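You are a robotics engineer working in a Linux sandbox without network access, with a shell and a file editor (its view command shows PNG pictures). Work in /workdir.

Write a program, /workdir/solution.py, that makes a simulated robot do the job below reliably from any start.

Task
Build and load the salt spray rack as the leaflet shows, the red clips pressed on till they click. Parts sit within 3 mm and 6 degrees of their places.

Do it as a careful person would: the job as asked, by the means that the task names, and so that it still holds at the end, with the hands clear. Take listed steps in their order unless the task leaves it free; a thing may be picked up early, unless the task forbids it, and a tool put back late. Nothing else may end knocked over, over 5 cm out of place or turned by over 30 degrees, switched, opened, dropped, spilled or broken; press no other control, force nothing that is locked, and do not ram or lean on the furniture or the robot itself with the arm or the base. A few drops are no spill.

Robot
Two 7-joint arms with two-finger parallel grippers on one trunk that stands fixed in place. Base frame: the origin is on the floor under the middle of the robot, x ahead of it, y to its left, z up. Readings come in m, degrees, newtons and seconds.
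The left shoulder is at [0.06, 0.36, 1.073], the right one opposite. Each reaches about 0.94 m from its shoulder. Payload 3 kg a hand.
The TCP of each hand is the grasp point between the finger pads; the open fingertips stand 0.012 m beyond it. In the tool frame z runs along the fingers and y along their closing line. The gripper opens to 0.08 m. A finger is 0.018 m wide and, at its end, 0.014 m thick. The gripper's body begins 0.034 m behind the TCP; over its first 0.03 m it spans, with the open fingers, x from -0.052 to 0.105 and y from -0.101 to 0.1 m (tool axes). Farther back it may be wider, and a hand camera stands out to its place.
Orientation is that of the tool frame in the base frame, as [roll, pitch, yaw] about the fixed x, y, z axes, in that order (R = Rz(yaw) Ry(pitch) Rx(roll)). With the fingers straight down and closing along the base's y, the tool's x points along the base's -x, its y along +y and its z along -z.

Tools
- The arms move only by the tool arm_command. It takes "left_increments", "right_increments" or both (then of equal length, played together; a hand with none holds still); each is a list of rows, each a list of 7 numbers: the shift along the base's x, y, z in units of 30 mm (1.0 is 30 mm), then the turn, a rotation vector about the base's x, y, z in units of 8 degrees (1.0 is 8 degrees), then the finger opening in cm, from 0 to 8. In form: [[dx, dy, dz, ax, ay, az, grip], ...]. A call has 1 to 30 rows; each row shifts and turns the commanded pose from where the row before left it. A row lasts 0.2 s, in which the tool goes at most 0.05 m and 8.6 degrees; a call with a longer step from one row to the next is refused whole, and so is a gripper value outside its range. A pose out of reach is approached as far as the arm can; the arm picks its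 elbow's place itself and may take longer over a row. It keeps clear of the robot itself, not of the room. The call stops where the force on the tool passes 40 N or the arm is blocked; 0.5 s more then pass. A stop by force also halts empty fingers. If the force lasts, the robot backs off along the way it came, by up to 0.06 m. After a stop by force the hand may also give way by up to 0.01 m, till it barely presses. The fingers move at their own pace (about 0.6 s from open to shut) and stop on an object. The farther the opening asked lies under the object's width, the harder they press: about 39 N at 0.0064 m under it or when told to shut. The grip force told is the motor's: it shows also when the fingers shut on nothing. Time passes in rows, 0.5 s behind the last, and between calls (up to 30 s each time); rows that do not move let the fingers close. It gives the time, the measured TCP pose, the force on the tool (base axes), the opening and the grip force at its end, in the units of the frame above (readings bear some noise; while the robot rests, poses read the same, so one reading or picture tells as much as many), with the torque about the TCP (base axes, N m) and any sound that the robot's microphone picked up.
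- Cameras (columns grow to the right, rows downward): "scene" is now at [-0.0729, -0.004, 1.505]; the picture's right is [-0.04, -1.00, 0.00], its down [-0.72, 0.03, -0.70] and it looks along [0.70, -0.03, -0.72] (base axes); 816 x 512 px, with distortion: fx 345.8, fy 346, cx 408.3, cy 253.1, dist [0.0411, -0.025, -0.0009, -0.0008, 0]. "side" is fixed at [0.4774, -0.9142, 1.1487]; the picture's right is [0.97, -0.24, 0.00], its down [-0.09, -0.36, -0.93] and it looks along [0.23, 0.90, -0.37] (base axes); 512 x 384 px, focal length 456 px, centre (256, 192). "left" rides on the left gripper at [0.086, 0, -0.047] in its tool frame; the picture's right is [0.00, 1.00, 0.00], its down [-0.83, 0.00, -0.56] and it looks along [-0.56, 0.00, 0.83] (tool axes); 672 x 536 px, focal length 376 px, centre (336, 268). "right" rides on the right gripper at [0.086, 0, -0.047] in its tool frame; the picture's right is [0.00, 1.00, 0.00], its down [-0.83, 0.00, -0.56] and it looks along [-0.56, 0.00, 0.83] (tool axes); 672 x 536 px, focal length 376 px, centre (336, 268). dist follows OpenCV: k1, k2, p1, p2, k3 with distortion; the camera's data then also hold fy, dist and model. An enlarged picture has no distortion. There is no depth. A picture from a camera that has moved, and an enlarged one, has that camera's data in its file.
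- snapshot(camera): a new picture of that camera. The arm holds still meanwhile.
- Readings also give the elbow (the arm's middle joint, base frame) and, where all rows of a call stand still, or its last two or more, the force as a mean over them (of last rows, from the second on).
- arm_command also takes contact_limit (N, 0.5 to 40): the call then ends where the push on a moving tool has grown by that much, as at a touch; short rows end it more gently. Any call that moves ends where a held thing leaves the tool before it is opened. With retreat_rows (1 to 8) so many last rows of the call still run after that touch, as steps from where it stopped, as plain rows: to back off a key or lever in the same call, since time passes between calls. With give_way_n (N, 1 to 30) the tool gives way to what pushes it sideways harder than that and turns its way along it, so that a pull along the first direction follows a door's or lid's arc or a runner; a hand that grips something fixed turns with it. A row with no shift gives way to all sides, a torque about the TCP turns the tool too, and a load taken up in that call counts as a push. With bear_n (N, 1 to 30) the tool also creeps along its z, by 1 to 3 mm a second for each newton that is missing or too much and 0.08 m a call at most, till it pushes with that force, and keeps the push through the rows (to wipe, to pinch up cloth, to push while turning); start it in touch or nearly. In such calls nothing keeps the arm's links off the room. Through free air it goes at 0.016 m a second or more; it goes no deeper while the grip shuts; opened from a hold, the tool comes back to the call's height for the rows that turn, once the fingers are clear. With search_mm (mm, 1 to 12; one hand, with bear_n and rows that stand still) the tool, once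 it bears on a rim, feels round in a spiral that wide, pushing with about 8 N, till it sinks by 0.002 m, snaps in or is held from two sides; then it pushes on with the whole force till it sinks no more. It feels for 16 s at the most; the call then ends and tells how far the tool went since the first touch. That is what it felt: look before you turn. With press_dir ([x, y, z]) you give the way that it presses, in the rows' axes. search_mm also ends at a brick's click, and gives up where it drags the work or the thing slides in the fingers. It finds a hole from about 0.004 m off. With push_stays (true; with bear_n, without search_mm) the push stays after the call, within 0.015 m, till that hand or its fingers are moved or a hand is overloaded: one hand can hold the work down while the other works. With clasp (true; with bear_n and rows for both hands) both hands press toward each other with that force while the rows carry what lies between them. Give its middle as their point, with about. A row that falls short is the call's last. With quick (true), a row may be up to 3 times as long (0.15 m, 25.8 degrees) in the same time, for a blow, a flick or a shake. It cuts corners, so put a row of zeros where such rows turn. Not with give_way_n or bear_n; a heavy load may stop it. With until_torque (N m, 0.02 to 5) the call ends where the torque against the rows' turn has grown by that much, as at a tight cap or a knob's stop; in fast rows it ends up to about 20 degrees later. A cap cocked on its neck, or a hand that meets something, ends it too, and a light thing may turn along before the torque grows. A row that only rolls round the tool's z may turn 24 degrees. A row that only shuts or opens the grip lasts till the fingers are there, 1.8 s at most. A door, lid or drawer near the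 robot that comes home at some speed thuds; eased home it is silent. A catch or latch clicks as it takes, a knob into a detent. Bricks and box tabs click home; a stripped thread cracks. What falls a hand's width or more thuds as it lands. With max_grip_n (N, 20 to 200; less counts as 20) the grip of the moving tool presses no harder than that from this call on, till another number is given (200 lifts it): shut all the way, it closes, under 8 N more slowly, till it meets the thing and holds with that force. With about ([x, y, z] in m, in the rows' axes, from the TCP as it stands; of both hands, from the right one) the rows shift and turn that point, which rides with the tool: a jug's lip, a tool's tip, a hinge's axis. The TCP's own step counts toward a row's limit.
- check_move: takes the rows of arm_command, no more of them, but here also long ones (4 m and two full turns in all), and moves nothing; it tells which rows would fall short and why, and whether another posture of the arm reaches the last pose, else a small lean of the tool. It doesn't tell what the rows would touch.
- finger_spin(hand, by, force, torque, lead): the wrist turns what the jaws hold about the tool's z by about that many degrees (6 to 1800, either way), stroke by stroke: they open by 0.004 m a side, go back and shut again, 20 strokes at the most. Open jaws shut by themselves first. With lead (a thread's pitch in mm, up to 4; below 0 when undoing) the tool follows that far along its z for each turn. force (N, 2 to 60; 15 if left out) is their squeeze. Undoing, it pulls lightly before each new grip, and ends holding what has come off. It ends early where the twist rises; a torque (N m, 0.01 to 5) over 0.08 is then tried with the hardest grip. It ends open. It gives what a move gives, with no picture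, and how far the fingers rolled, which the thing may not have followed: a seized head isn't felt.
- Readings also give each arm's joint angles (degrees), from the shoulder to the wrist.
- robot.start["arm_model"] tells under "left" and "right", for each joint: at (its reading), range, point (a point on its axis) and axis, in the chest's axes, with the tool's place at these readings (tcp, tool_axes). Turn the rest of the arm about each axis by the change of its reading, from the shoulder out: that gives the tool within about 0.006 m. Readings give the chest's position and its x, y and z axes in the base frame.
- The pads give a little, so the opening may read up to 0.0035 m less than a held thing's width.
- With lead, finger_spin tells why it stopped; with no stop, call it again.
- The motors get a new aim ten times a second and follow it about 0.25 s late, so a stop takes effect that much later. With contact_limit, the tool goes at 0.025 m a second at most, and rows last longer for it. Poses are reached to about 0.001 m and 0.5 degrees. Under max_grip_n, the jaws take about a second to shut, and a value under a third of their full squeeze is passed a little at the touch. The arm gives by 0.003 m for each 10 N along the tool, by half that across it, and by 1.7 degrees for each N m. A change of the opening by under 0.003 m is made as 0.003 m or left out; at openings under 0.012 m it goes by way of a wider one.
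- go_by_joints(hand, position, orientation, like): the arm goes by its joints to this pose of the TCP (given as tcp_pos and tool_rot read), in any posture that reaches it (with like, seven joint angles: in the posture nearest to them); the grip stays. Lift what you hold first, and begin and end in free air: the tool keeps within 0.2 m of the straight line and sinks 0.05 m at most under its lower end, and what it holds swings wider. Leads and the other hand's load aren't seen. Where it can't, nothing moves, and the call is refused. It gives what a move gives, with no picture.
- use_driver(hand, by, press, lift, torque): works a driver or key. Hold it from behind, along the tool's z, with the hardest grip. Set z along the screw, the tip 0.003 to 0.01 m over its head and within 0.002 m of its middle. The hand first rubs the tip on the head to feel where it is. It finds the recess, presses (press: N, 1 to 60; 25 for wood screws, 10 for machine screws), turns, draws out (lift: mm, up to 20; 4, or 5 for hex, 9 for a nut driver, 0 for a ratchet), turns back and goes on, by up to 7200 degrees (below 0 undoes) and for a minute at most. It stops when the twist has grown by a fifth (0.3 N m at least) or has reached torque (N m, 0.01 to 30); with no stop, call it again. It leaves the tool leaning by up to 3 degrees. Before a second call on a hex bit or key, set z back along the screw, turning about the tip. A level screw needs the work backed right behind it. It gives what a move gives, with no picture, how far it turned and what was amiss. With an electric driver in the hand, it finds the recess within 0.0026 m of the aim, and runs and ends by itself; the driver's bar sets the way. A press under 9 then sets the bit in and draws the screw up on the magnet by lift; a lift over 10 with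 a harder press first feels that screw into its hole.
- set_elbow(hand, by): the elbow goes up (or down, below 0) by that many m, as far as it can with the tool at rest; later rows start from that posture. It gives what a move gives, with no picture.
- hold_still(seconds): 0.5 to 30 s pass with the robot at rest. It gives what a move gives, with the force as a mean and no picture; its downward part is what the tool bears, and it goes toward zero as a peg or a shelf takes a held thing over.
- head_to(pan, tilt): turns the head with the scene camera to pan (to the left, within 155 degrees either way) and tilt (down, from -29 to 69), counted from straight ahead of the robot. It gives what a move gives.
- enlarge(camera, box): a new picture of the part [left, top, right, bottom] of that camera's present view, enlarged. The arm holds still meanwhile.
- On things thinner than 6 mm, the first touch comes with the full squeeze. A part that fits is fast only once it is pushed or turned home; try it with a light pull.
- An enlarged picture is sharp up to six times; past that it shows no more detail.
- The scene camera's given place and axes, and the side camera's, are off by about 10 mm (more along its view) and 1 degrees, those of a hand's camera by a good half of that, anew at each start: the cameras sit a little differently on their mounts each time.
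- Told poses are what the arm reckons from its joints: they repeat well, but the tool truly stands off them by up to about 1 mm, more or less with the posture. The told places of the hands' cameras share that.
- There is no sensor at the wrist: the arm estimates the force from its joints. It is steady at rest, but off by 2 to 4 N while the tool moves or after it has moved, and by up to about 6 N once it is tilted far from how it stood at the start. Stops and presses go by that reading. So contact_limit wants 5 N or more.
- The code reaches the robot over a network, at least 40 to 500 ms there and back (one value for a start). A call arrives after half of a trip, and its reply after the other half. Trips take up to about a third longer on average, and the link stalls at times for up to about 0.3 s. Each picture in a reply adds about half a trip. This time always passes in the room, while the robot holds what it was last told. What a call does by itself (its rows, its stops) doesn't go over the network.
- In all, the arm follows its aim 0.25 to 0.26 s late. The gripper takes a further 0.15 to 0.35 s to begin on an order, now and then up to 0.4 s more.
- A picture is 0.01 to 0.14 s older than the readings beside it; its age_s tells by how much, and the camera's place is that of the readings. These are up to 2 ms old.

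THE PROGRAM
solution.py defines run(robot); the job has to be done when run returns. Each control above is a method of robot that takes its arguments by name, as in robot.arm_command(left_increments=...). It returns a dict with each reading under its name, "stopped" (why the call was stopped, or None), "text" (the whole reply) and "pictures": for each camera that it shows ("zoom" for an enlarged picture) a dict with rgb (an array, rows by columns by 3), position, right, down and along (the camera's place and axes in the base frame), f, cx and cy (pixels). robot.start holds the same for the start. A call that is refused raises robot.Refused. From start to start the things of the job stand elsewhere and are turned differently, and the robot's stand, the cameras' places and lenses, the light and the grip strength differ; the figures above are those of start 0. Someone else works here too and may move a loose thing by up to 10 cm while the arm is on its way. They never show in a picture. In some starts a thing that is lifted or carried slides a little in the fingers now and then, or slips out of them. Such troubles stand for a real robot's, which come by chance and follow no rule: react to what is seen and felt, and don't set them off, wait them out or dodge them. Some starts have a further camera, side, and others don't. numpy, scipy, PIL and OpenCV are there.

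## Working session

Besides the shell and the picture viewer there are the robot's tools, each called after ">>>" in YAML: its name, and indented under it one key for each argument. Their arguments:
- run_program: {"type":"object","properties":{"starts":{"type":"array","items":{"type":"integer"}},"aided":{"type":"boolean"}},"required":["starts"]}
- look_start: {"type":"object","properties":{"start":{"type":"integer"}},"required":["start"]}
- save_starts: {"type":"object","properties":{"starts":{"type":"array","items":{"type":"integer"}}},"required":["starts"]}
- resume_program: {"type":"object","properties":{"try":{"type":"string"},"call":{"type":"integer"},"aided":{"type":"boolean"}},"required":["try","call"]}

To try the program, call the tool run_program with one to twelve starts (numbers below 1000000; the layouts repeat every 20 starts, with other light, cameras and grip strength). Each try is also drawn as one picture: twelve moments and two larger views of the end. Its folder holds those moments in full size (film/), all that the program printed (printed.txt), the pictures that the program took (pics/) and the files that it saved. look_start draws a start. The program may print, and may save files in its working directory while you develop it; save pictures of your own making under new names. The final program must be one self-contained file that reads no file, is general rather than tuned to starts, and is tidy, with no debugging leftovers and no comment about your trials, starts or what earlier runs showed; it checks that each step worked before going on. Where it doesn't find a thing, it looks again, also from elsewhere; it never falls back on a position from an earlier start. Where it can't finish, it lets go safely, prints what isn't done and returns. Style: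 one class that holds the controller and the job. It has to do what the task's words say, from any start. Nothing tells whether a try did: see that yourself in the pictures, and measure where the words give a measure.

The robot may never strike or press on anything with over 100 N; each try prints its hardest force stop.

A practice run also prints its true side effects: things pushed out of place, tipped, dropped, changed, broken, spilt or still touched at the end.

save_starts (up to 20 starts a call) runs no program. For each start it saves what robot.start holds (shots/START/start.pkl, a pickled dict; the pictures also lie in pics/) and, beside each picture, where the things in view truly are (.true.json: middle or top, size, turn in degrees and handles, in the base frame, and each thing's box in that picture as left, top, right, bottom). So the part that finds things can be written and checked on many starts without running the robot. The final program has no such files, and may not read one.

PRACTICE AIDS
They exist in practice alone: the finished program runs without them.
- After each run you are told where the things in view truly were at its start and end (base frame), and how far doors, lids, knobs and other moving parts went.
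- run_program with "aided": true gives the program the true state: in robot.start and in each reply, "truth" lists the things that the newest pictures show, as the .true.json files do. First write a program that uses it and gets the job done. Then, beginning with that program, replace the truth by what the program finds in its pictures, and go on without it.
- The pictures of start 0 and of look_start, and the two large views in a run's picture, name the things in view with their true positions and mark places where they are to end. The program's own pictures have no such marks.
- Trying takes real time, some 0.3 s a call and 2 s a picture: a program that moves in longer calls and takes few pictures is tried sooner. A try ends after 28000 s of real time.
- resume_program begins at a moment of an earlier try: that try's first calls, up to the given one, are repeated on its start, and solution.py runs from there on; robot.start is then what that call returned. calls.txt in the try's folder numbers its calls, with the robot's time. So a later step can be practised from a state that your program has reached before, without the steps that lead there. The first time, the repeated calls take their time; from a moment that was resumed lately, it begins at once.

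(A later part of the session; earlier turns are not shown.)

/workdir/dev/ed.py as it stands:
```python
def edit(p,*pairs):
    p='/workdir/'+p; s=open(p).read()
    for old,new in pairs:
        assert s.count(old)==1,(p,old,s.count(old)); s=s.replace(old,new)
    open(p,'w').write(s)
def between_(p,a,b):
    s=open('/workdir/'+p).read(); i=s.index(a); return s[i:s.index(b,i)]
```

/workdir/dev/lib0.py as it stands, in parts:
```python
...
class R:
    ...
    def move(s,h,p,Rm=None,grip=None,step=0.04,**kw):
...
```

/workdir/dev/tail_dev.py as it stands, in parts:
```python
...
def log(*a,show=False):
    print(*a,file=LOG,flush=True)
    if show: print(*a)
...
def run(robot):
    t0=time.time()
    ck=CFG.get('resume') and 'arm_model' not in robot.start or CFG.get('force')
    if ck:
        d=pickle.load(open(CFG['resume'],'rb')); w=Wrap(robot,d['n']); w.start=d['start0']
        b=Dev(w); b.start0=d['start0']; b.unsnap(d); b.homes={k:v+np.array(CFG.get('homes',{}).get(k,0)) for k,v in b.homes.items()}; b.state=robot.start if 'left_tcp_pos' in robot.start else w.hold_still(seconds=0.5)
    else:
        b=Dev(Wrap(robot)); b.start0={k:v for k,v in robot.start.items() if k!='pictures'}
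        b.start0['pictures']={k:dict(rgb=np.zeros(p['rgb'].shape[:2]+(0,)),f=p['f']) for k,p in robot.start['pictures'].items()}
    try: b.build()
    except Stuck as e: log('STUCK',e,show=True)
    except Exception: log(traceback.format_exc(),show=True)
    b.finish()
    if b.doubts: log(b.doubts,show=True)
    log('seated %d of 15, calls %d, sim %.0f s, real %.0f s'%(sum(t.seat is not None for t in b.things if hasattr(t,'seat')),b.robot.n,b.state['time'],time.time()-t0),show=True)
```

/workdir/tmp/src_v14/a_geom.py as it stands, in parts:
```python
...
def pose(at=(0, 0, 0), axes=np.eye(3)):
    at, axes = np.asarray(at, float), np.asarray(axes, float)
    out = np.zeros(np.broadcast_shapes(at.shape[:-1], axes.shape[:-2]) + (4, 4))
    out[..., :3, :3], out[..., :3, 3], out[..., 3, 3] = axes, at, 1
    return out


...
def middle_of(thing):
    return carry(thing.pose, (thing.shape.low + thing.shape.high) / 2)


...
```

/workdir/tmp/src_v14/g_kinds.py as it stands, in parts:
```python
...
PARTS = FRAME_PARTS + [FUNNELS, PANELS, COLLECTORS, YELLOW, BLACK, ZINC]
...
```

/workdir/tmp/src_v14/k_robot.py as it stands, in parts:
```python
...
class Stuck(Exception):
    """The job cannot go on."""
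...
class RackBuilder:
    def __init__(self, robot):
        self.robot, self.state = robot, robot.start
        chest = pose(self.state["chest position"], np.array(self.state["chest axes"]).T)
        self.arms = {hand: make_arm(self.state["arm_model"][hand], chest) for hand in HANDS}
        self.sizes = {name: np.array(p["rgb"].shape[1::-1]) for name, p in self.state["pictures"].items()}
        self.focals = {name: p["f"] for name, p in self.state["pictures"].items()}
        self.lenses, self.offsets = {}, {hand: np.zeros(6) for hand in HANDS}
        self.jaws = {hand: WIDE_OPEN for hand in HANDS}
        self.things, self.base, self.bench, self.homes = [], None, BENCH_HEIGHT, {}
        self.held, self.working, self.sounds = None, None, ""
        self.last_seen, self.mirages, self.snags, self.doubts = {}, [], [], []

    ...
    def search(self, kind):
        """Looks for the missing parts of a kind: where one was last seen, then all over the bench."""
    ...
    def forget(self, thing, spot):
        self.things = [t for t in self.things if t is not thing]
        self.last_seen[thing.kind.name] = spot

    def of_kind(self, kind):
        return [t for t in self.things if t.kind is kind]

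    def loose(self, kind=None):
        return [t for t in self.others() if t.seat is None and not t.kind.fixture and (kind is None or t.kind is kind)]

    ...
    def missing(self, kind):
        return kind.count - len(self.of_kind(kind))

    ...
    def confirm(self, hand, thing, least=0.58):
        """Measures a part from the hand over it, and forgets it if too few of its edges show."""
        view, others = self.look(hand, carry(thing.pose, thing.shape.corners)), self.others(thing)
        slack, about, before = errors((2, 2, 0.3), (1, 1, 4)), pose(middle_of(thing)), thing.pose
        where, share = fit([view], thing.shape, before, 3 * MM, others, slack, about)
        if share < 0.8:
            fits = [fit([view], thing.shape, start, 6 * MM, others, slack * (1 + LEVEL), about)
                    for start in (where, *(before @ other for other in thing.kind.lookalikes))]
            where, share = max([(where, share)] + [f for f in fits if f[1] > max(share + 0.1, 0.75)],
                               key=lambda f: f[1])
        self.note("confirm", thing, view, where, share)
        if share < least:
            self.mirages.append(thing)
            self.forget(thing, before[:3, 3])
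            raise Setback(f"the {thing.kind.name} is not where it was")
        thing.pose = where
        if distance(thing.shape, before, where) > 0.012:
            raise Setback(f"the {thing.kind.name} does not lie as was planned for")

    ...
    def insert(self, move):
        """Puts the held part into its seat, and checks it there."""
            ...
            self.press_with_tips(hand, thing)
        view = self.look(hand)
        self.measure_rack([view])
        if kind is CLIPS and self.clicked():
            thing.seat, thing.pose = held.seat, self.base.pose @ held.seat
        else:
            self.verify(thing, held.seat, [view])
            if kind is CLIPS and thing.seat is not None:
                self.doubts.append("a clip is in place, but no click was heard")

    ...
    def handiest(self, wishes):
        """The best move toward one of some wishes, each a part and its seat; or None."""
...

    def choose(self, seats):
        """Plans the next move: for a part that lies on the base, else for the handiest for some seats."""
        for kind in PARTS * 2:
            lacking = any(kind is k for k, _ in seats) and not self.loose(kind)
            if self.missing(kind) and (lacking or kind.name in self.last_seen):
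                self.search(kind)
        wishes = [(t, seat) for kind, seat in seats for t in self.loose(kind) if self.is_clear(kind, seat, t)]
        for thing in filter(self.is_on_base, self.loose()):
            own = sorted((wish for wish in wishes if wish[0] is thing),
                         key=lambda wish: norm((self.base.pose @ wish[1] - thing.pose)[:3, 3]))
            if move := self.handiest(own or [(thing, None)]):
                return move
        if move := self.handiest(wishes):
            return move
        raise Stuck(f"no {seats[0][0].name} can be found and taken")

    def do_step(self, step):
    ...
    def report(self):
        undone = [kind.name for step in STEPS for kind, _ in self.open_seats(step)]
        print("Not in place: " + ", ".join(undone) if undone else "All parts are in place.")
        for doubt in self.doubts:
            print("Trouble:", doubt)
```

```bash
cd /workdir/dev; cat > w.sh <<'E'
#!/bin/bash
# w.sh RUN a b : log lines between two call numbers
awk -v a="$2" -v b="$3" '{ if (match($0,/^  #[0-9]+/)) n=substr($0,4,RLENGTH-3)+0; if (n>=a && n<=b) print }' $(ls -d ../runs/$1*|head -1)/log.txt | sed -e 's/ j \[[^]]*\]//' -e 's/the commanded pose.*//' -e 's/the force on the tool changed by as much as was asked/contact/' -e "s/{'hand.*'like'.*}//" -e 's/arm_c //' -e "s/{'contact_limit': \([0-9]*\)}/cl\1/" -e 's/ (\(left\|right\) hand)//' | cut -c1-${W:-190}
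E
chmod +x w.sh; echo 171; ./w.sh 041_start171 293 330 | grep -v -E "look|base base"; echo 178;  ./w.sh 041_start178 361 378 | grep -v -E "look|base base"
```

```text
171
  #293 781s l n=23  pos [0.4185, 0.4505, 1.0717] F [0.9, 1.2, -0.2] op 0.0261 gf 0.0 |   
  #294 784s go_by r n=0  pos [0.6299, -0.3599, 1.0132] F [1.8, -0.5, -1.1] op 0.0203 gf 0.1 |   
  #295 788s r n=12  pos [0.7038, -0.3824, 0.8785] F [1.0, -0.1, -1.1] op 0.0203 gf 0.0 |   
  #296 791s r n=9  pos [0.704, -0.3815, 0.7883] F [2.5, 0.3, 0.1] op 0.0203 gf 0.1 |   
   confirm yellow bolt share 0.88 moved [ 1.2 -0.6 -0.2] [-0.4 -0.7 -0.2]
  #298 794s r n=8 cl7 pos [0.7056, -0.3826, 0.7588] F [2.5, 0.0, -1.0] op 0.0203 gf 0.1 |   
  #299 795s r n=1 {'max_grip_n': 200} pos [0.7056, -0.3825, 0.7591] F [2.7, 1.0, 0.1] op 0.0105 gf 43.3 |   
  #300 798s r n=10  pos [0.7049, -0.3824, 0.8091] F [4.1, -0.1, -3.1] op 0.0105 gf 42.6 |   
   held yellow bolt share 0.69 moved [ 0.1  0.1 -0.3] [-0.9 -1.7 -0. ]
PUT  seat cost 7.4 lean 48 give 0 lift 29.4 open 29 at [0.783 0.095 0.844]
  #302 804s r n=25  pos [0.7837, 0.0952, 0.8898] F [1.7, 0.1, -1.3] op 0.0105 gf 42.9 |   
  #303 806s r n=4  pos [0.7833, 0.0959, 0.8719] F [1.2, 0.5, -0.2] op 0.0105 gf 43.1 |   
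   held yellow bolt share 0.65 moved [ 0.3 -0.1  0.2] [ 0.6 -1.6 -0.4]
   host bar share 0.94 moved [-0.1  0.1  0.1] [-0.2 -0.7  0.1]
  #305 808s r n=5  pos [0.7823, 0.0934, 0.8654] F [1.9, 0.0, 0.0] op 0.0105 gf 43.1 |   
  #306 810s r n=9 cl10 pos [0.7831, 0.0939, 0.8613] F [3.6, -0.1, 2.1] op 0.0105 gf 43.0 | stopped in row 7: contact; 
   inserted short 15.8 miss [ -0.6   0.1 -15.8] [-0.1  0.1  0.2]
  #307 812s r n=8 cl10 pos [0.7831, 0.0953, 0.8611] F [0.5, -1.9, 2.3] op 0.0105 gf 42.9 | stopped in row 5: contact; 
   inserted short 15.6 miss [  0.1  -1.4 -15.6] [ 0.  -0.  -0.4]
  #308 822s r n=2 {'bear_n': 9, 'search_mm': 4, 'press_dir': [0.0036066189487659744, -0.000273586135886902, -0.9999934587037981]} pos [0.787, 0.0958, 0.8501] F [2.5, 1.0, 0.3] op 0.0105 gf 4
   inserted short 4.6 miss [-4.5 -1.8 -4.6] [-0.5  0.6 -0.4]
  #309 824s r n=7  pos [0.7874, 0.0953, 0.8756] F [0.1, 0.1, -2.3] op 0.0105 gf 42.5 |   
SETBACK #309 the yellow bolt did not go in
  #310 826s r n=5  pos [0.7871, 0.0955, 0.9061] F [-0.4, 0.5, -1.1] op 0.0105 gf 43.2 |   
PUT  seat cost 15.6 lean 47 give 0 lift 29.3 open 29 at [0.782 0.093 0.846]
  #311 830s r n=5  pos [0.782, 0.0945, 0.8843] F [0.4, -0.5, -0.3] op 0.0105 gf 42.8 |   
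  #312 832s r n=3  pos [0.7824, 0.0936, 0.8727] F [0.6, 0.2, 1.5] op 0.0105 gf 43.5 |   
   held yellow bolt share 0.74 moved [-0.2  0.1  0.3] [ 0.8 -0.4  0.4]
   host bar share 0.93 moved [ 0.2 -0.2  0. ] [-0.  -0.4 -0.1]
  #314 834s r n=5  pos [0.783, 0.0934, 0.865] F [-0.1, 0.4, 0.7] op 0.0105 gf 43.2 |   
  #315 836s r n=9 cl10 pos [0.7825, 0.0943, 0.861] F [1.9, -1.2, 2.3] op 0.0105 gf 43.2 | stopped in row 6: contact; 
   inserted short 15.7 miss [  0.1  -0.8 -15.7] [-0.   0.4  0.1]
  #316 837s r n=8 cl10 pos [0.7829, 0.094, 0.8609] F [1.6, 1.4, 1.1] op 0.0105 gf 42.9 | stopped in row 5: contact; 
   inserted short 15.6 miss [ -0.3   0.3 -15.6] [-0.1  0.2  0. ]
  #317 849s r n=2 {'bear_n': 9, 'search_mm': 6, 'press_dir': [0.004115782738797879, 3.492474119300361e-05, -0.9999915295204804]} pos [0.787, 0.095, 0.85] F [1.4, -0.6, 0.3] op 0.0105 gf 42.3
   inserted short 4.7 miss [-4.4 -1.5 -4.7] [-0.7  0.6 -0.1]
  #318 851s r n=7  pos [0.7871, 0.0945, 0.8754] F [3.2, -0.2, -0.7] op 0.0105 gf 43.1 |   
SETBACK #318 the yellow bolt did not go in
  #319 853s r n=5  pos [0.7868, 0.0953, 0.9056] F [2.2, 0.1, -1.9] op 0.0105 gf 43.4 |   
PUT  seat cost 24.0 lean 46 give 0 lift 29.5 open 29 at [0.782 0.093 0.846]
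  #320 857s r n=5  pos [0.7832, 0.093, 0.8838] F [-0.4, -0.4, -0.7] op 0.0105 gf 42.9 |   
  #321 858s r n=3  pos [0.7822, 0.0932, 0.8737] F [2.1, 0.8, -0.5] op 0.0105 gf 43.0 |   
   held yellow bolt share 0.74 moved [-0.1 -0.1  0.2] [ 0.2  0.4 -0. ]
   host bar share 0.94 moved [0.1 0.  0. ] [ 0.  -0.1  0. ]
  #323 861s r n=6  pos [0.7833, 0.0945, 0.8652] F [1.5, -0.3, 0.8] op 0.0105 gf 42.6 |   
  #324 863s r n=9 cl10 pos [0.783, 0.0942, 0.8605] F [0.3, -1.4, 0.3] op 0.0105 gf 42.7 | stopped in row 7: contact; 
   inserted short 15.1 miss [ -0.1  -0.4 -15.1] [-0.4  0.5 -0.1]
  #325 864s r n=8 cl10 pos [0.7831, 0.0945, 0.8605] F [2.0, 0.6, 0.4] op 0.0105 gf 43.3 | stopped in row 5: contact; 
   inserted short 15.1 miss [ -0.   -0.3 -15.1] [-0.2 -0.  -0.1]
  #326 870s r n=2 {'bear_n': 9, 'search_mm': 6, 'press_dir': [0.004072977726226732, 0.0006091585175759686, -0.9999915198532147]} pos [0.7846, 0.0966, 0.8444] F [1.6, -1.4, 1.4] op 0.0105 gf 
   inserted short -1.1 miss [-1.7 -2.8  1. ] [-1.   0.8  0.4]
  #327 872s r n=1  pos [0.7845, 0.0967, 0.8445] F [0.5, -1.1, 0.3] op 0.0285 gf 0.2 |   
  #328 874s r n=6  pos [0.7845, 0.0968, 0.8954] F [0.0, 0.4, 0.5] op 0.0285 gf 0.0 |   
  #329 880s r n=28  pos [0.7892, 0.0986, 0.8763] F [2.9, -0.7, 0.7] op 0.0257 gf 0.1 |   
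   sits yellow bolt share 0.79 moved [-0.8  0.3 -0.4] [ -0.4  -0.4 -14.2]
178
  #361 875s r n=4  pos [0.7924, -0.1005, 0.8723] F [-0.7, 0.0, -1.1] op 0.0262 gf 0.1 |   
   sits yellow bolt share 0.80 moved [ 0.2 -0.4 -0. ] [-0.1 -0.2  0.7]
CHECKPOINT 362
TAKE right panel cost 0.3 lean 20 give 0 lift 0.0 open 58 at [ 0.784 -0.428  0.807]
  #363 879s r n=14  pos [0.7841, -0.4286, 0.8509] F [-1.4, -0.4, -2.8] op 0.0581 gf 0.0 |   
  #364 880s r n=3  pos [0.7844, -0.427, 0.8462] F [-1.8, 0.0, -1.9] op 0.0581 gf 0.2 |   
   confirm panel share 0.84 moved [ 0.6 -0.3  1.2] [-0.3  1.4 -0.2]
  #366 883s r n=10 cl7 pos [0.7858, -0.4277, 0.8226] F [-0.9, -0.1, -0.4] op 0.0581 gf 0.1 | stopped in row 8: contact; 
SETBACK #366 the fingers met something beside the panel
  #367 884s r n=5  pos [0.7849, -0.4281, 0.8519] F [-1.2, 0.3, -2.2] op 0.0581 gf 0.1 |   
CHECKPOINT 367
  #368 889s r n=17  pos [0.7867, -0.3557, 0.9332] F [-2.0, -0.1, -1.8] op 0.08 gf 0.0 |   
  #370 892s r n=15  pos [0.7138, -0.427, 0.9333] F [-2.1, 1.3, -1.7] op 0.08 gf 0.0 |   
  #372 897s r n=19  pos [0.8185, -0.4908, 0.933] F [-0.6, -1.0, -1.2] op 0.08 gf 0.2 |   
   recheck specimen board share 0.84 moved [-1.   0.   0.2] [ 0.1  0.  -0.1]
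   recheck collector share 0.09 moved [0.1 1.7 0. ] [-0.  0. -0.]
TAKE right collector cost 7.5 lean 0 give 0 lift 0.0 open 40 at [ 0.773 -0.375  0.797]
  #374 902s r n=9  pos [0.774, -0.3734, 0.8515] F [-1.2, -1.3, -1.7] op 0.0403 gf 0.1 |   
  #375 904s r n=4  pos [0.7741, -0.3753, 0.8339] F [-0.7, 0.1, -2.2] op 0.0403 gf 0.1 |   
   confirm collector share 0.91 moved [0.1 0.4 0.7] [0.8 0.3 0.2]
  #377 907s r n=10 cl7 pos [0.774, -0.3748, 0.7971] F [0.0, 0.8, -1.5] op 0.0403 gf 0.1 |   
  #378 908s r n=1 {'max_grip_n': 20} pos [0.774, -0.3747, 0.7971] F [0.2, 1.0, -1.2] op 0.0319 gf 19.7 |   
```

```bash
cd /workdir/dev; cat > /tmp/e1.py <<'E'
import sys; sys.path.insert(0,'/workdir/dev')
from ed import *
edit('/workdir/src/k_robot.py',
('''    def choose(self, seats):
        """Plans the next move: for a part that lies on the base, else for the handiest for some seats."""
        for kind in PARTS * 2:
            lacking = any(kind is k for k, _ in seats) and not self.loose(kind)
            if self.missing(kind) and (lacking or kind.name in self.last_seen):
                self.search(kind)
        wishes =''','''    def next_move(self, seats):
        """A move for a part that lies on the base, else for the handiest part for some seats; or None."""
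        wishes ='''),
('''        if move := self.handiest(wishes):
            return move
        raise Stuck(f"no {seats[0][0].name} can be found and taken")
''','''        return self.handiest(wishes)

    def choose(self, seats):
        """Finds the parts for some seats, and those that have strayed, and plans the next move.
        Parts that cannot be taken as they seem to lie are sought anew."""
        wanted = [kind for kind in PARTS if any(kind is k for k, _ in seats)]
        for _ in range(3):
            for kind in PARTS * 2:
                lacking = any(kind is k for k in wanted) and not self.loose(kind)
                if self.missing(kind) and (lacking or kind.name in self.last_seen):
                    self.search(kind)
            if move := self.next_move(seats):
                return move
            for thing in chain(*map(self.loose, wanted)):
                self.doubt(thing)
        raise Stuck(f"no {seats[0][0].name} can be found and taken")
'''),
('''            self.mirages.append(thing)
            self.forget(thing, before[:3, 3])
''','''            self.doubt(thing)
'''),
('''    def of_kind(self, kind):''','''    def doubt(self, thing):
        """Forgets a part, and takes only a sure find for it at the same place again."""
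        self.mirages.append(thing)
        self.forget(thing, middle_of(thing))

    def of_kind(self, kind):'''),
('self.last_seen, self.mirages, self.snags, self.doubts = {}, [], [], []','self.last_seen, self.mirages, self.snags, self.troubles = {}, [], [], []'),
('self.doubts.append("a clip','self.troubles.append("a clip'),
('''        for doubt in self.doubts:
            print("Trouble:", doubt)''','''        for trouble in self.troubles:
            print("Trouble:", trouble)'''))
E
python /tmp/e1.py; grep -n "doubts" ../src/*.py tail_dev.py; sed -i 's/b\.doubts/b.troubles/g' tail_dev.py; cat ../src/z_run.py; cat build.py; sed -n 1,40p ../src/a_geom.py
```

```text
../src/k_robot.py:53:        self.last_seen, self.mirages, self.snags, self.doubts = {}, [], [], []
../src/k_robot.py:722:                self.doubts.append("a clip is in place, but no click was heard")
../src/k_robot.py:926:        for doubt in self.doubts:
../src/z_run.py:8:        builder.doubts.append(f"{type(trouble).__name__}: {trouble}")
tail_dev.py:101:    if b.doubts: log(b.doubts,show=True)


def run(robot):
    builder = RackBuilder(robot)
    try:
        builder.build()
    except Exception as trouble:
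        builder.doubts.append(f"{type(trouble).__name__}: {trouble}")
    builder.finish()
    builder.report()
import sys,glob,re
src=''.join(open(f).read() for f in sorted(glob.glob('/workdir/src/*.py')))
if len(sys.argv)==1:
    src=src.replace("    def note(self, *args):\n        pass\n\n","")
    src=re.sub(r"(?m)^ *self\.note\(.*\n","",src).replace(" as setback:",":")
for t in sys.argv[1:]: src+='\n\n'+open(f'/workdir/dev/{t}.py').read()
open('/workdir/solution.py','w').write(src)
"""Builds and loads the salt spray rack as its leaflet shows.

Every part is known by its shape. The hand cameras find each part and measure its pose by fitting
the shape's edges to the pictures. A planner picks the hand and the grip that can take the part
from where it lies to its place; where no single grip can, it puts the part down in between.
"""
from contextlib import suppress
from itertools import chain, islice, product
from types import SimpleNamespace as Record

import cv2
import numpy as np
from scipy import ndimage
from scipy.optimize import linear_sum_assignment
from scipy.spatial import ConvexHull
from scipy.spatial.transform import Rotation

MM = 0.001
DEG = np.pi / 180
X, Y, Z = np.eye(3)
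HANDS = ("left", "right")
RANDOM = np.random.default_rng(0)


# ---------------------------------------------------------------------------------------------
# Poses: 4 x 4 matrices, single or stacked
# ---------------------------------------------------------------------------------------------

def pose(at=(0, 0, 0), axes=np.eye(3)):
    at, axes = np.asarray(at, float), np.asarray(axes, float)
    out = np.zeros(np.broadcast_shapes(at.shape[:-1], axes.shape[:-2]) + (4, 4))
    out[..., :3, :3], out[..., :3, 3], out[..., 3, 3] = axes, at, 1
    return out


def turn(axis, degrees):
    """The pose turned about an axis through the origin."""
    spin = np.asarray(axis) * np.asarray(degrees)[..., None] * DEG
    return pose(axes=Rotation.from_rotvec(spin.reshape(-1, 3)).as_matrix().reshape(*spin.shape, 3))
Traceback (most recent call last):
  File "/tmp/e1.py", line 3, in <module>
    edit('/workdir/src/k_robot.py',
    ~~~~^^^^^^^^^^^^^^^^^^^^^^^^^^^
  File "/workdir/dev/ed.py", line 2, in edit
    p='/workdir/'+p; s=open(p).read()
                       ~~~~^^^
FileNotFoundError: [Errno 2] No such file or directory: '/workdir//workdir/src/k_robot.py'
```

```bash
cd /workdir/dev; sed -i "s#'/workdir/src/k_robot.py'#'src/k_robot.py'#" /tmp/e1.py; python /tmp/e1.py; sed -i 's/builder\.doubts/builder.troubles/' ../src/z_run.py; grep -n "doubt\|troubles" ../src/k_robot.py ../src/z_run.py; python build.py && python lint.py; python build.py tail_dev; cat ../tmp/cfg.json
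```

```text
../src/k_robot.py:53:        self.last_seen, self.mirages, self.snags, self.troubles = {}, [], [], []
../src/k_robot.py:351:    def doubt(self, thing):
../src/k_robot.py:388:            doubtful, known = [], len(self.things)
../src/k_robot.py:392:                doubtful.append((score, where))
../src/k_robot.py:395:            for score, where in sorted(doubtful, key=lambda d: -d[0]):
../src/k_robot.py:474:            self.doubt(thing)
../src/k_robot.py:726:                self.troubles.append("a clip is in place, but no click was heard")
../src/k_robot.py:884:                self.doubt(thing)
../src/k_robot.py:939:        for trouble in self.troubles:
../src/z_run.py:8:        builder.troubles.append(f"{type(trouble).__name__}: {trouble}")
long []
{}
```

>>> run_program:
  starts: [180,181,182,183,184,185,186,187,188,189]

```text
start 180: the program ran to its end; ended at 816 s after 353 calls; force stops 0; side effects: none; picture: runs/042_start180/film.png
truly, at the start (base frame, m): rack cheek middle [0.638, 0.307, 0.785], turned -96.0 degrees; hanger bar middle [0.738, 0.211, 0.764], turned -96.0 degrees; rack cheek middle [0.631, 0.243, 0.785], turned -96.0 degrees; hanger bar middle [0.796, 0.204, 0.764], turned -96.0 degrees; zinc sample bolt middle [0.768, -0.295, 0.774], turned -30.0 degrees; zinc sample bolt middle [0.614, -0.454, 0.748], turned -28.0 degrees; passivated sample bolt middle [0.622, -0.22, 0.774], turned -70.0 degrees; passivated sample bolt middle [0.712, -0.19, 0.766], turned -168.0 degrees; oxide sample bolt middle [0.666, -0.277, 0.774], turned -150.0 degrees; oxide sample bolt middle [0.863, -0.39, 0.766], turned 131.0 degrees; fog collector middle [0.735, -0.24, 0.778], turned -90.0 degrees; fog funnel middle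 [0.579, -0.4, 0.779], turned 87.0 degrees; reference panel middle [0.735, -0.378, 0.783], turned -90.0 degrees; locking clip middle [0.888, 0.232, 0.748], turned 79.0 degrees; locking clip middle [0.663, 0.131, 0.756], turned -5.0 degrees; frame board middle [0.694, 0.216, 0.751], turned -96.0 degrees
truly, at the end (base frame, m): rack cheek middle [0.768, 0.035, 0.791], turned 90.0 degrees; hanger bar middle [0.742, -0.049, 0.822], turned -90.0 degrees; rack cheek middle [0.768, -0.135, 0.791], turned -90.0 degrees; hanger bar middle [0.794, -0.051, 0.822], turned -90.0 degrees; zinc sample bolt middle [0.793, -0.001, 0.81], turned -149.0 degrees; zinc sample bolt middle [0.743, 0.001, 0.81], turned 150.0 degrees; passivated sample bolt middle [0.794, -0.051, 0.81], turned -90.0 degrees; passivated sample bolt middle [0.742, -0.049, 0.81], turned 90.0 degrees; oxide sample bolt middle [0.794, -0.101, 0.81], turned 90.0 degrees; oxide sample bolt middle [0.742, -0.099, 0.81], turned -90.0 degrees; fog collector middle [0.68, 0.02, 0.784], turned -119.0 degrees; fog funnel middle [0.68, 0.02, 0.811], turned 142.0 degrees; reference panel middle [0.685, -0.105, 0.79], turned 90.0 degrees; locking clip middle [0.768, 0.035, 0.83], turned -90.0 degrees; locking clip middle [0.768, -0.135, 0.83], turned 89.0 degrees; specimen board middle [0.7, -0.31, 0.756], turned -90.0 degrees
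survey done, missing []
SETBACK #262 the zinc bolt did not come up
seated 15 of 15, calls 353, sim 816 s, real 1256 s

start 181: the program ran to its end; ended at 989 s after 393 calls; force stops 0; side effects: none; picture: runs/042_start181/film.png
truly, at the start (base frame, m): rack cheek middle [0.695, 0.272, 0.785], turned -95.0 degrees; hanger bar middle [0.797, 0.178, 0.764], turned -95.0 degrees; rack cheek middle [0.689, 0.207, 0.785], turned -95.0 degrees; hanger bar middle [0.927, 0.231, 0.746], turned 109.0 degrees; zinc sample bolt middle [0.919, -0.424, 0.766], turned 91.0 degrees; zinc sample bolt middle [0.727, -0.469, 0.774], turned -15.0 degrees; passivated sample bolt middle [0.693, -0.244, 0.766], turned 44.0 degrees; passivated sample bolt middle [0.715, -0.29, 0.774], turned -90.0 degrees; oxide sample bolt middle [0.696, -0.365, 0.774], turned 5.0 degrees; oxide sample bolt middle [0.827, -0.443, 0.774], turned 20.0 degrees; fog collector middle [0.785, -0.29, 0.778], turned -90.0 degrees; fog funnel middle [0.905, -0.347, 0.757], turned -20.0 degrees; reference panel middle [0.785, -0.428, 0.783], turned -90.0 degrees; locking clip middle [0.659, 0.337, 0.748], turned -85.0 degrees; locking clip middle [0.629, 0.004, 0.748], turned 132.0 degrees; specimen board middle [0.75, -0.36, 0.756], turned -90.0 degrees
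truly, at the end (base frame, m): rack cheek middle [0.818, -0.015, 0.791], turned 90.0 degrees; hanger bar middle [0.793, -0.1, 0.822], turned -90.0 degrees; rack cheek middle [0.818, -0.185, 0.791], turned -90.0 degrees; hanger bar middle [0.844, -0.1, 0.822], turned -90.0 degrees; zinc sample bolt middle [0.793, -0.05, 0.81], turned 90.0 degrees; zinc sample bolt middle [0.845, -0.051, 0.81], turned 149.0 degrees; passivated sample bolt middle [0.793, -0.1, 0.81], turned -90.0 degrees; passivated sample bolt middle [0.845, -0.101, 0.81], turned 90.0 degrees; oxide sample bolt middle [0.792, -0.151, 0.81], turned -30.0 degrees; oxide sample bolt middle [0.844, -0.151, 0.81], turned 90.0 degrees; fog collector middle [0.73, -0.03, 0.784], turned 144.0 degrees; fog funnel middle [0.73, -0.03, 0.811], turned 45.0 degrees; reference panel middle [0.735, -0.155, 0.79], turned -90.0 degrees; locking clip middle [0.818, -0.185, 0.83], turned -90.0 degrees; locking clip middle [0.818, -0.015, 0.83], turned -90.0 degrees
survey done, missing []
SETBACK #58 the cheek did not go in
SETBACK #69 the cheek did not go in
SETBACK #73 the cheek slid in the fingers
SETBACK #79 the cheek could go nowhere in that grip
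seated 15 of 15, calls 393, sim 989 s, real 1601 s

start 182: the program ran to its end; ended at 987 s after 420 calls; force stops 0; side effects: none; picture: runs/042_start182/film.png
truly, at the start (base frame, m): rack cheek middle [0.697, 0.305, 0.785], turned -88.0 degrees; hanger bar middle [0.805, 0.254, 0.764], turned -97.0 degrees; rack cheek middle [0.699, 0.24, 0.785], turned -88.0 degrees; hanger bar middle [0.868, 0.226, 0.764], turned -88.0 degrees; zinc sample bolt middle [0.584, -0.323, 0.766], turned 166.0 degrees; zinc sample bolt middle [0.686, -0.45, 0.766], turned -126.0 degrees; passivated sample bolt middle [0.671, -0.172, 0.748], turned 64.0 degrees; passivated sample bolt middle [0.725, -0.208, 0.774], turned 89.0 degrees; oxide sample bolt middle [0.74, -0.313, 0.774], turned -104.0 degrees; oxide sample bolt middle [0.629, -0.297, 0.774], turned 68.0 degrees; fog collector middle [0.785, -0.24, 0.778], turned -90.0 degrees; fog funnel middle [0.919, -0.331, 0.771], turned -154.0 degrees; reference panel middle [0.785, -0.378, 0.783], turned -90.0 degrees; locking clip middle [0.606, 0.198, 0.748], turned -2.0 degrees; locking clip middle [0.62, 0.071, 0.748], turned -39.0 degrees; specimen board middle [0.75, -0.31, 0.756], turned -90.0 degrees
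truly, at the end (base frame, m): rack cheek middle [0.818, 0.035, 0.791], turned 90.0 degrees; hanger bar middle [0.791, -0.05, 0.822], turned -90.0 degrees; rack cheek middle [0.818, -0.135, 0.791], turned -90.0 degrees; hanger bar middle [0.843, -0.049, 0.822], turned 90.0 degrees; zinc sample bolt middle [0.843, 0.0, 0.81], turned 150.0 degrees; zinc sample bolt middle [0.792, -0.001, 0.81], turned -91.0 degrees; passivated sample bolt middle [0.791, -0.051, 0.81], turned 30.0 degrees; passivated sample bolt middle [0.844, -0.05, 0.81], turned 30.0 degrees; oxide sample bolt middle [0.843, -0.1, 0.81], turned 150.0 degrees; oxide sample bolt middle [0.791, -0.101, 0.81], turned -150.0 degrees; fog collector middle [0.73, 0.02, 0.784], turned 51.0 degrees; fog funnel middle [0.73, 0.02, 0.81], turned -129.0 degrees; reference panel middle [0.736, -0.105, 0.79], turned -90.0 degrees; locking clip middle [0.818, -0.135, 0.83], turned 90.0 degrees; locking clip middle [0.818, 0.035, 0.83], turned 90.0 degrees
survey done, missing []
SETBACK #83 the bar slid in the fingers
SETBACK #87 the bar slid in the fingers
SETBACK #91 the bar slid in the fingers
SETBACK #119 the bar did not come up
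SETBACK #144 the bar is not where it was
SETBACK #254 the yellow bolt did not come up
seated 15 of 15, calls 420, sim 987 s, real 1499 s

start 183: the program ran to its end; ended at 707 s after 327 calls; force stops 0; side effects: none; picture: runs/042_start183/film.png
truly, at the start (base frame, m): rack cheek middle [0.669, 0.388, 0.785], turned -95.0 degrees; hanger bar middle [0.748, 0.299, 0.763], turned -103.0 degrees; rack cheek middle [0.663, 0.323, 0.785], turned -95.0 degrees; hanger bar middle [0.872, 0.346, 0.752], turned 72.0 degrees; zinc sample bolt middle [0.623, -0.307, 0.774], turned -55.0 degrees; zinc sample bolt middle [0.645, -0.385, 0.766], turned -21.0 degrees; passivated sample bolt middle [0.628, -0.212, 0.774], turned 20.0 degrees; passivated sample bolt middle [0.664, -0.153, 0.774], turned 4.0 degrees; oxide sample bolt middle [0.664, -0.251, 0.774], turned -88.0 degrees; oxide sample bolt middle [0.862, -0.279, 0.748], turned -58.0 degrees; fog collector middle [0.732, -0.178, 0.778], turned -88.0 degrees; fog funnel middle [0.824, -0.226, 0.779], turned 31.0 degrees; reference panel middle [0.737, -0.316, 0.783], turned -88.0 degrees; locking clip middle [0.652, 0.264, 0.763], turned -95.0 degrees; locking clip middle [0.599, 0.18, 0.748], turned 81.0 degrees; frame board middle [0.726, 0.297, 0.751], turned -95.0 degrees
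truly, at the end (base frame, m): rack cheek middle [0.768, -0.085, 0.791], turned 90.0 degrees; hanger bar middle [0.794, 0.0, 0.822], turned -90.0 degrees; rack cheek middle [0.768, 0.085, 0.791], turned 90.0 degrees; hanger bar middle [0.742, 0.001, 0.822], turned -90.0 degrees; zinc sample bolt middle [0.742, 0.05, 0.81], turned -150.0 degrees; zinc sample bolt middle [0.795, 0.049, 0.81], turned 30.0 degrees; passivated sample bolt middle [0.742, 0.001, 0.81], turned -90.0 degrees; passivated sample bolt middle [0.795, -0.001, 0.81], turned 150.0 degrees; oxide sample bolt middle [0.794, -0.05, 0.81], turned -30.0 degrees; oxide sample bolt middle [0.742, -0.049, 0.81], turned -30.0 degrees; fog collector middle [0.68, 0.07, 0.784], turned -134.0 degrees; fog funnel middle [0.68, 0.07, 0.81], turned -74.0 degrees; reference panel middle [0.686, -0.055, 0.79], turned -90.0 degrees; locking clip middle [0.768, -0.085, 0.83], turned 90.0 degrees; locking clip middle [0.768, 0.085, 0.83], turned -90.0 degrees
survey done, missing []
seated 15 of 15, calls 327, sim 707 s, real 1078 s

start 184: the program ran to its end; ended at 784 s after 326 calls; force stops 0; side effects: none; picture: runs/042_start184/film.png
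truly, at the start (base frame, m): rack cheek middle [0.631, 0.29, 0.785], turned -98.0 degrees; hanger bar middle [0.728, 0.19, 0.764], turned -98.0 degrees; rack cheek middle [0.622, 0.226, 0.785], turned -98.0 degrees; hanger bar middle [0.785, 0.182, 0.764], turned -98.0 degrees; zinc sample bolt middle [0.89, -0.312, 0.766], turned 45.0 degrees; zinc sample bolt middle [0.659, -0.496, 0.766], turned 158.0 degrees; passivated sample bolt middle [0.603, -0.27, 0.774], turned 52.0 degrees; passivated sample bolt middle [0.665, -0.29, 0.774], turned -90.0 degrees; oxide sample bolt middle [0.721, -0.324, 0.774], turned -53.0 degrees; oxide sample bolt middle [0.579, -0.508, 0.766], turned 15.0 degrees; fog collector middle [0.729, -0.256, 0.778], turned 80.0 degrees; fog funnel middle [0.735, -0.558, 0.771], turned -131.0 degrees; reference panel middle [0.735, -0.428, 0.783], turned -90.0 degrees; locking clip middle [0.878, 0.159, 0.748], turned 165.0 degrees; locking clip middle [0.592, 0.01, 0.748], turned 99.0 degrees; frame board middle [0.684, 0.196, 0.751], turned -98.0 degrees
truly, at the end (base frame, m): rack cheek middle [0.768, -0.015, 0.791], turned -90.0 degrees; hanger bar middle [0.794, -0.101, 0.822], turned -90.0 degrees; rack cheek middle [0.767, -0.185, 0.791], turned -90.0 degrees; hanger bar middle [0.741, -0.099, 0.822], turned -90.0 degrees; zinc sample bolt middle [0.741, -0.049, 0.81], turned -150.0 degrees; zinc sample bolt middle [0.794, -0.051, 0.81], turned -91.0 degrees; passivated sample bolt middle [0.794, -0.102, 0.81], turned 149.0 degrees; passivated sample bolt middle [0.741, -0.099, 0.81], turned -91.0 degrees; oxide sample bolt middle [0.793, -0.152, 0.81], turned -150.0 degrees; oxide sample bolt middle [0.74, -0.149, 0.81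], turned -30.0 degrees; fog collector middle [0.68, -0.03, 0.784], turned 27.0 degrees; fog funnel middle [0.68, -0.03, 0.81], turned 147.0 degrees; reference panel middle [0.685, -0.155, 0.79], turned 90.0 degrees; locking clip middle [0.768, -0.015, 0.83], turned 89.0 degrees; locking clip middle [0.767, -0.185, 0.83], turned -91.0 degrees; specimen board middle [0.7, -0.36, 0.756], turned -90.0 degrees
survey done, missing []
seated 15 of 15, calls 326, sim 784 s, real 1131 s

start 185: the program ran to its end; ended at 768 s after 325 calls; force stops 0; side effects: none; picture: runs/042_start185/film.png
truly, at the start (base frame, m): rack cheek middle [0.623, 0.34, 0.785], turned -88.0 degrees; hanger bar middle [0.736, 0.259, 0.764], turned -88.0 degrees; rack cheek middle [0.625, 0.275, 0.785], turned -88.0 degrees; hanger bar middle [0.825, 0.248, 0.759], turned 74.0 degrees; zinc sample bolt middle [0.859, -0.341, 0.766], turned -55.0 degrees; zinc sample bolt middle [0.69, -0.344, 0.774], turned -173.0 degrees; passivated sample bolt middle [0.586, -0.124, 0.766], turned -176.0 degrees; passivated sample bolt middle [0.665, -0.19, 0.774], turned -90.0 degrees; oxide sample bolt middle [0.709, -0.212, 0.774], turned -29.0 degrees; oxide sample bolt middle [0.894, -0.208, 0.766], turned -98.0 degrees; fog collector middle [0.729, -0.121, 0.77], turned 21.0 degrees; fog funnel middle [0.593, -0.414, 0.771], turned -54.0 degrees; reference panel middle [0.735, -0.328, 0.783], turned -90.0 degrees; locking clip middle [0.689, 0.413, 0.748], turned 108.0 degrees; locking clip middle [0.55, 0.01, 0.748], turned -21.0 degrees; specimen board middle [0.7, -0.26, 0.756], turned -90.0 degrees
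truly, at the end (base frame, m): rack cheek middle [0.769, -0.085, 0.791], turned 90.0 degrees; hanger bar middle [0.743, -0.001, 0.822], turned -90.0 degrees; rack cheek middle [0.769, 0.085, 0.791], turned 90.0 degrees; hanger bar middle [0.795, 0.0, 0.822], turned -90.0 degrees; zinc sample bolt middle [0.743, 0.049, 0.81], turned -30.0 degrees; zinc sample bolt middle [0.795, 0.05, 0.81], turned 90.0 degrees; passivated sample bolt middle [0.795, 0.0, 0.81], turned 90.0 degrees; passivated sample bolt middle [0.743, -0.001, 0.81], turned 30.0 degrees; oxide sample bolt middle [0.795, -0.05, 0.81], turned -30.0 degrees; oxide sample bolt middle [0.743, -0.051, 0.81], turned 32.0 degrees; fog collector middle [0.681, 0.07, 0.784], turned -89.0 degrees; fog funnel middle [0.681, 0.07, 0.81], turned 151.0 degrees; reference panel middle [0.686, -0.055, 0.79], turned -90.0 degrees; locking clip middle [0.769, 0.085, 0.83], turned 90.0 degrees; locking clip middle [0.769, -0.085, 0.83], turned 90.0 degrees
survey done, missing []
seated 15 of 15, calls 325, sim 768 s, real 1164 s

start 186: the program ran to its end; ended at 726 s after 308 calls; force stops 0; side effects: none; picture: runs/042_start186/film.png
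truly, at the start (base frame, m): rack cheek middle [0.695, 0.35, 0.785], turned -90.0 degrees; hanger bar middle [0.805, 0.265, 0.764], turned -90.0 degrees; rack cheek middle [0.695, 0.285, 0.785], turned -90.0 degrees; hanger bar middle [0.905, 0.219, 0.753], turned -53.0 degrees; zinc sample bolt middle [0.679, -0.382, 0.766], turned -117.0 degrees; zinc sample bolt middle [0.69, -0.313, 0.774], turned -29.0 degrees; passivated sample bolt middle [0.64, -0.161, 0.774], turned -132.0 degrees; passivated sample bolt middle [0.788, -0.203, 0.774], turned 10.0 degrees; oxide sample bolt middle [0.707, -0.229, 0.774], turned 41.0 degrees; oxide sample bolt middle [0.628, -0.402, 0.766], turned 164.0 degrees; fog collector middle [0.757, -0.159, 0.778], turned 100.0 degrees; fog funnel middle [0.845, -0.322, 0.779], turned -177.0 degrees; reference panel middle [0.785, -0.328, 0.783], turned -90.0 degrees; locking clip middle [0.741, 0.423, 0.748], turned 68.0 degrees; locking clip middle [0.692, 0.132, 0.75], turned -91.0 degrees; frame board middle [0.76, 0.265, 0.751], turned -90.0 degrees
truly, at the end (base frame, m): rack cheek middle [0.818, 0.085, 0.791], turned 90.0 degrees; hanger bar middle [0.844, 0.0, 0.822], turned -91.0 degrees; rack cheek middle [0.817, -0.085, 0.791], turned 90.0 degrees; hanger bar middle [0.792, -0.001, 0.822], turned -90.0 degrees; zinc sample bolt middle [0.844, 0.05, 0.81], turned 89.0 degrees; zinc sample bolt middle [0.792, 0.049, 0.81], turned 30.0 degrees; passivated sample bolt middle [0.844, 0.0, 0.81], turned 29.0 degrees; passivated sample bolt middle [0.791, -0.001, 0.81], turned 29.0 degrees; oxide sample bolt middle [0.843, -0.051, 0.81], turned 90.0 degrees; oxide sample bolt middle [0.791, -0.052, 0.81], turned -150.0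 degrees; fog collector middle [0.73, 0.07, 0.784], turned 72.0 degrees; fog funnel middle [0.73, 0.07, 0.811], turned -126.0 degrees; reference panel middle [0.735, -0.055, 0.79], turned -90.0 degrees; locking clip middle [0.817, -0.085, 0.83], turned -90.0 degrees; locking clip middle [0.818, 0.085, 0.83], turned 89.0 degrees
survey done, missing []
seated 15 of 15, calls 308, sim 726 s, real 1196 s

start 187: the program ran to its end; ended at 1069 s after 487 calls; force stops 4, the hardest at 43 N; side effects: none; picture: runs/042_start187/film.png
truly, at the start (base frame, m): rack cheek middle [0.645, 0.35, 0.785], turned -90.0 degrees; hanger bar middle [0.755, 0.265, 0.764], turned -90.0 degrees; rack cheek middle [0.645, 0.285, 0.785], turned -90.0 degrees; hanger bar middle [0.864, 0.327, 0.746], turned -89.0 degrees; zinc sample bolt middle [0.777, -0.315, 0.774], turned 167.0 degrees; zinc sample bolt middle [0.681, -0.351, 0.774], turned -161.0 degrees; passivated sample bolt middle [0.562, -0.122, 0.766], turned 140.0 degrees; passivated sample bolt middle [0.665, -0.19, 0.774], turned -90.0 degrees; oxide sample bolt middle [0.729, -0.251, 0.774], turned 160.0 degrees; oxide sample bolt middle [0.698, -0.458, 0.766], turned 111.0 degrees; fog collector middle [0.735, -0.19, 0.778], turned -90.0 degrees; fog funnel middle [0.879, -0.327, 0.771], turned 148.0 degrees; reference panel middle [0.735, -0.328, 0.783], turned -90.0 degrees; locking clip middle [0.656, 0.399, 0.75], turned 90.0 degrees; locking clip middle [0.562, 0.108, 0.748], turned -165.0 degrees; specimen board middle [0.7, -0.26, 0.756], turned -90.0 degrees
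truly, at the end (base frame, m): rack cheek middle [0.768, 0.085, 0.791], turned -90.0 degrees; hanger bar middle [0.794, -0.001, 0.822], turned -90.0 degrees; rack cheek middle [0.768, -0.085, 0.791], turned 90.0 degrees; hanger bar middle [0.742, 0.0, 0.822], turned -90.0 degrees; zinc sample bolt middle [0.794, 0.049, 0.81], turned -149.0 degrees; zinc sample bolt middle [0.743, 0.051, 0.81], turned -90.0 degrees; passivated sample bolt middle [0.743, 0.0, 0.81], turned -90.0 degrees; passivated sample bolt middle [0.794, -0.001, 0.81], turned -90.0 degrees; oxide sample bolt middle [0.743, -0.051, 0.81], turned -149.0 degrees; oxide sample bolt middle [0.794, -0.052, 0.81], turned 32.0 degrees; fog collector middle [0.681, 0.069, 0.784], turned 30.0 degrees; fog funnel middle [0.681, 0.07, 0.811], turned -173.0 degrees; reference panel middle [0.685, -0.055, 0.79], turned -90.0 degrees; locking clip middle [0.768, -0.085, 0.83], turned 90.0 degrees; locking clip middle [0.768, 0.085, 0.83], turned -90.0 degrees
survey done, missing []
SETBACK #151 the clip slid in the fingers
SETBACK #155 the clip slid in the fingers
SETBACK #200 the hand was stopped on its way
SETBACK #247 the hand was stopped on its way
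SETBACK #355 the panel slid in the fingers
SETBACK #364 the panel did not go in
SETBACK #368 the panel slid in the fingers
SETBACK #374 the panel could go nowhere in that grip
SETBACK #379 the panel is not where it was
SETBACK #390 the fingers met something beside the panel
SETBACK #401 the fingers met something beside the panel
SETBACK #412 the fingers met something beside the panel
SETBACK #425 the panel did not come up
seated 15 of 15, calls 487, sim 1069 s, real 1639 s

start 188: the program ran to its end; ended at 790 s after 336 calls; force stops 0; side effects: none; picture: runs/042_start188/film.png
truly, at the start (base frame, m): rack cheek middle [0.608, 0.349, 0.785], turned -83.0 degrees; hanger bar middle [0.729, 0.326, 0.764], turned -86.0 degrees; rack cheek middle [0.617, 0.285, 0.785], turned -83.0 degrees; hanger bar middle [0.879, 0.223, 0.746], turned 91.0 degrees; zinc sample bolt middle [0.551, -0.315, 0.766], turned 163.0 degrees; zinc sample bolt middle [0.636, -0.343, 0.774], turned -53.0 degrees; passivated sample bolt middle [0.55, -0.181, 0.766], turned 3.0 degrees; passivated sample bolt middle [0.656, -0.142, 0.753], turned 173.0 degrees; oxide sample bolt middle [0.681, -0.239, 0.774], turned 5.0 degrees; oxide sample bolt middle [0.79, -0.335, 0.774], turned -116.0 degrees; fog collector middle [0.738, -0.152, 0.778], turned 124.0 degrees; fog funnel middle [0.786, -0.23, 0.779], turned 9.0 degrees; reference panel middle [0.735, -0.328, 0.783], turned -90.0 degrees; locking clip middle [0.529, 0.249, 0.75], turned -160.0 degrees; locking clip middle [0.574, -0.007, 0.748], turned -84.0 degrees; specimen board middle [0.7, -0.26, 0.756], turned -90.0 degrees
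truly, at the end (base frame, m): rack cheek middle [0.768, -0.085, 0.791], turned 90.0 degrees; hanger bar middle [0.794, 0.0, 0.822], turned -90.0 degrees; rack cheek middle [0.768, 0.085, 0.791], turned 90.0 degrees; hanger bar middle [0.742, -0.001, 0.822], turned 90.0 degrees; zinc sample bolt middle [0.794, 0.05, 0.81], turned 150.0 degrees; zinc sample bolt middle [0.742, 0.049, 0.81], turned 90.0 degrees; passivated sample bolt middle [0.794, 0.0, 0.81], turned 150.0 degrees; passivated sample bolt middle [0.742, -0.002, 0.81], turned -149.0 degrees; oxide sample bolt middle [0.742, -0.051, 0.81], turned -90.0 degrees; oxide sample bolt middle [0.794, -0.05, 0.81], turned -90.0 degrees; fog collector middle [0.679, 0.07, 0.784], turned 70.0 degrees; fog funnel middle [0.679, 0.07, 0.81], turned -170.0 degrees; reference panel middle [0.686, -0.055, 0.79], turned 90.0 degrees; locking clip middle [0.768, 0.085, 0.83], turned 90.0 degrees; locking clip middle [0.768, -0.085, 0.83], turned 90.0 degrees
survey done, missing []
seated 15 of 15, calls 336, sim 790 s, real 1204 s

start 189: the program ran to its end; ended at 757 s after 343 calls; force stops 0; side effects: none; picture: runs/042_start189/film.png
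truly, at the start (base frame, m): rack cheek middle [0.661, 0.305, 0.785], turned -84.0 degrees; hanger bar middle [0.779, 0.232, 0.764], turned -84.0 degrees; rack cheek middle [0.667, 0.24, 0.785], turned -84.0 degrees; hanger bar middle [0.881, 0.242, 0.757], turned 126.0 degrees; zinc sample bolt middle [0.587, -0.292, 0.766], turned -45.0 degrees; zinc sample bolt middle [0.74, -0.369, 0.774], turned 161.0 degrees; passivated sample bolt middle [0.633, -0.178, 0.766], turned 40.0 degrees; passivated sample bolt middle [0.736, -0.254, 0.774], turned -117.0 degrees; oxide sample bolt middle [0.769, -0.304, 0.774], turned 160.0 degrees; oxide sample bolt middle [0.831, -0.37, 0.774], turned -162.0 degrees; fog collector middle [0.785, -0.24, 0.778], turned -90.0 degrees; fog funnel middle [0.946, -0.275, 0.771], turned -79.0 degrees; reference panel middle [0.785, -0.378, 0.783], turned -90.0 degrees; locking clip middle [0.78, 0.366, 0.748], turned 71.0 degrees; locking clip middle [0.631, -0.032, 0.748], turned 160.0 degrees; frame board middle [0.734, 0.227, 0.751], turned -84.0 degrees
truly, at the end (base frame, m): rack cheek middle [0.819, 0.035, 0.791], turned 90.0 degrees; hanger bar middle [0.845, -0.05, 0.822], turned 90.0 degrees; rack cheek middle [0.819, -0.135, 0.791], turned -90.0 degrees; hanger bar middle [0.793, -0.051, 0.822], turned 90.0 degrees; zinc sample bolt middle [0.844, 0.001, 0.81], turned -31.0 degrees; zinc sample bolt middle [0.793, -0.001, 0.81], turned -150.0 degrees; passivated sample bolt middle [0.845, -0.049, 0.81], turned -150.0 degrees; passivated sample bolt middle [0.793, -0.051, 0.81], turned -90.0 degrees; oxide sample bolt middle [0.845, -0.1, 0.81], turned -150.0 degrees; oxide sample bolt middle [0.793, -0.101, 0.81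], turned -90.0 degrees; fog collector middle [0.73, 0.02, 0.784], turned -23.0 degrees; fog funnel middle [0.73, 0.02, 0.81], turned -53.0 degrees; reference panel middle [0.736, -0.105, 0.79], turned -90.0 degrees; locking clip middle [0.819, 0.035, 0.83], turned -90.0 degrees; locking clip middle [0.819, -0.135, 0.83], turned -90.0 degrees
survey done, missing []
seated 15 of 15, calls 343, sim 757 s, real 1120 s
```

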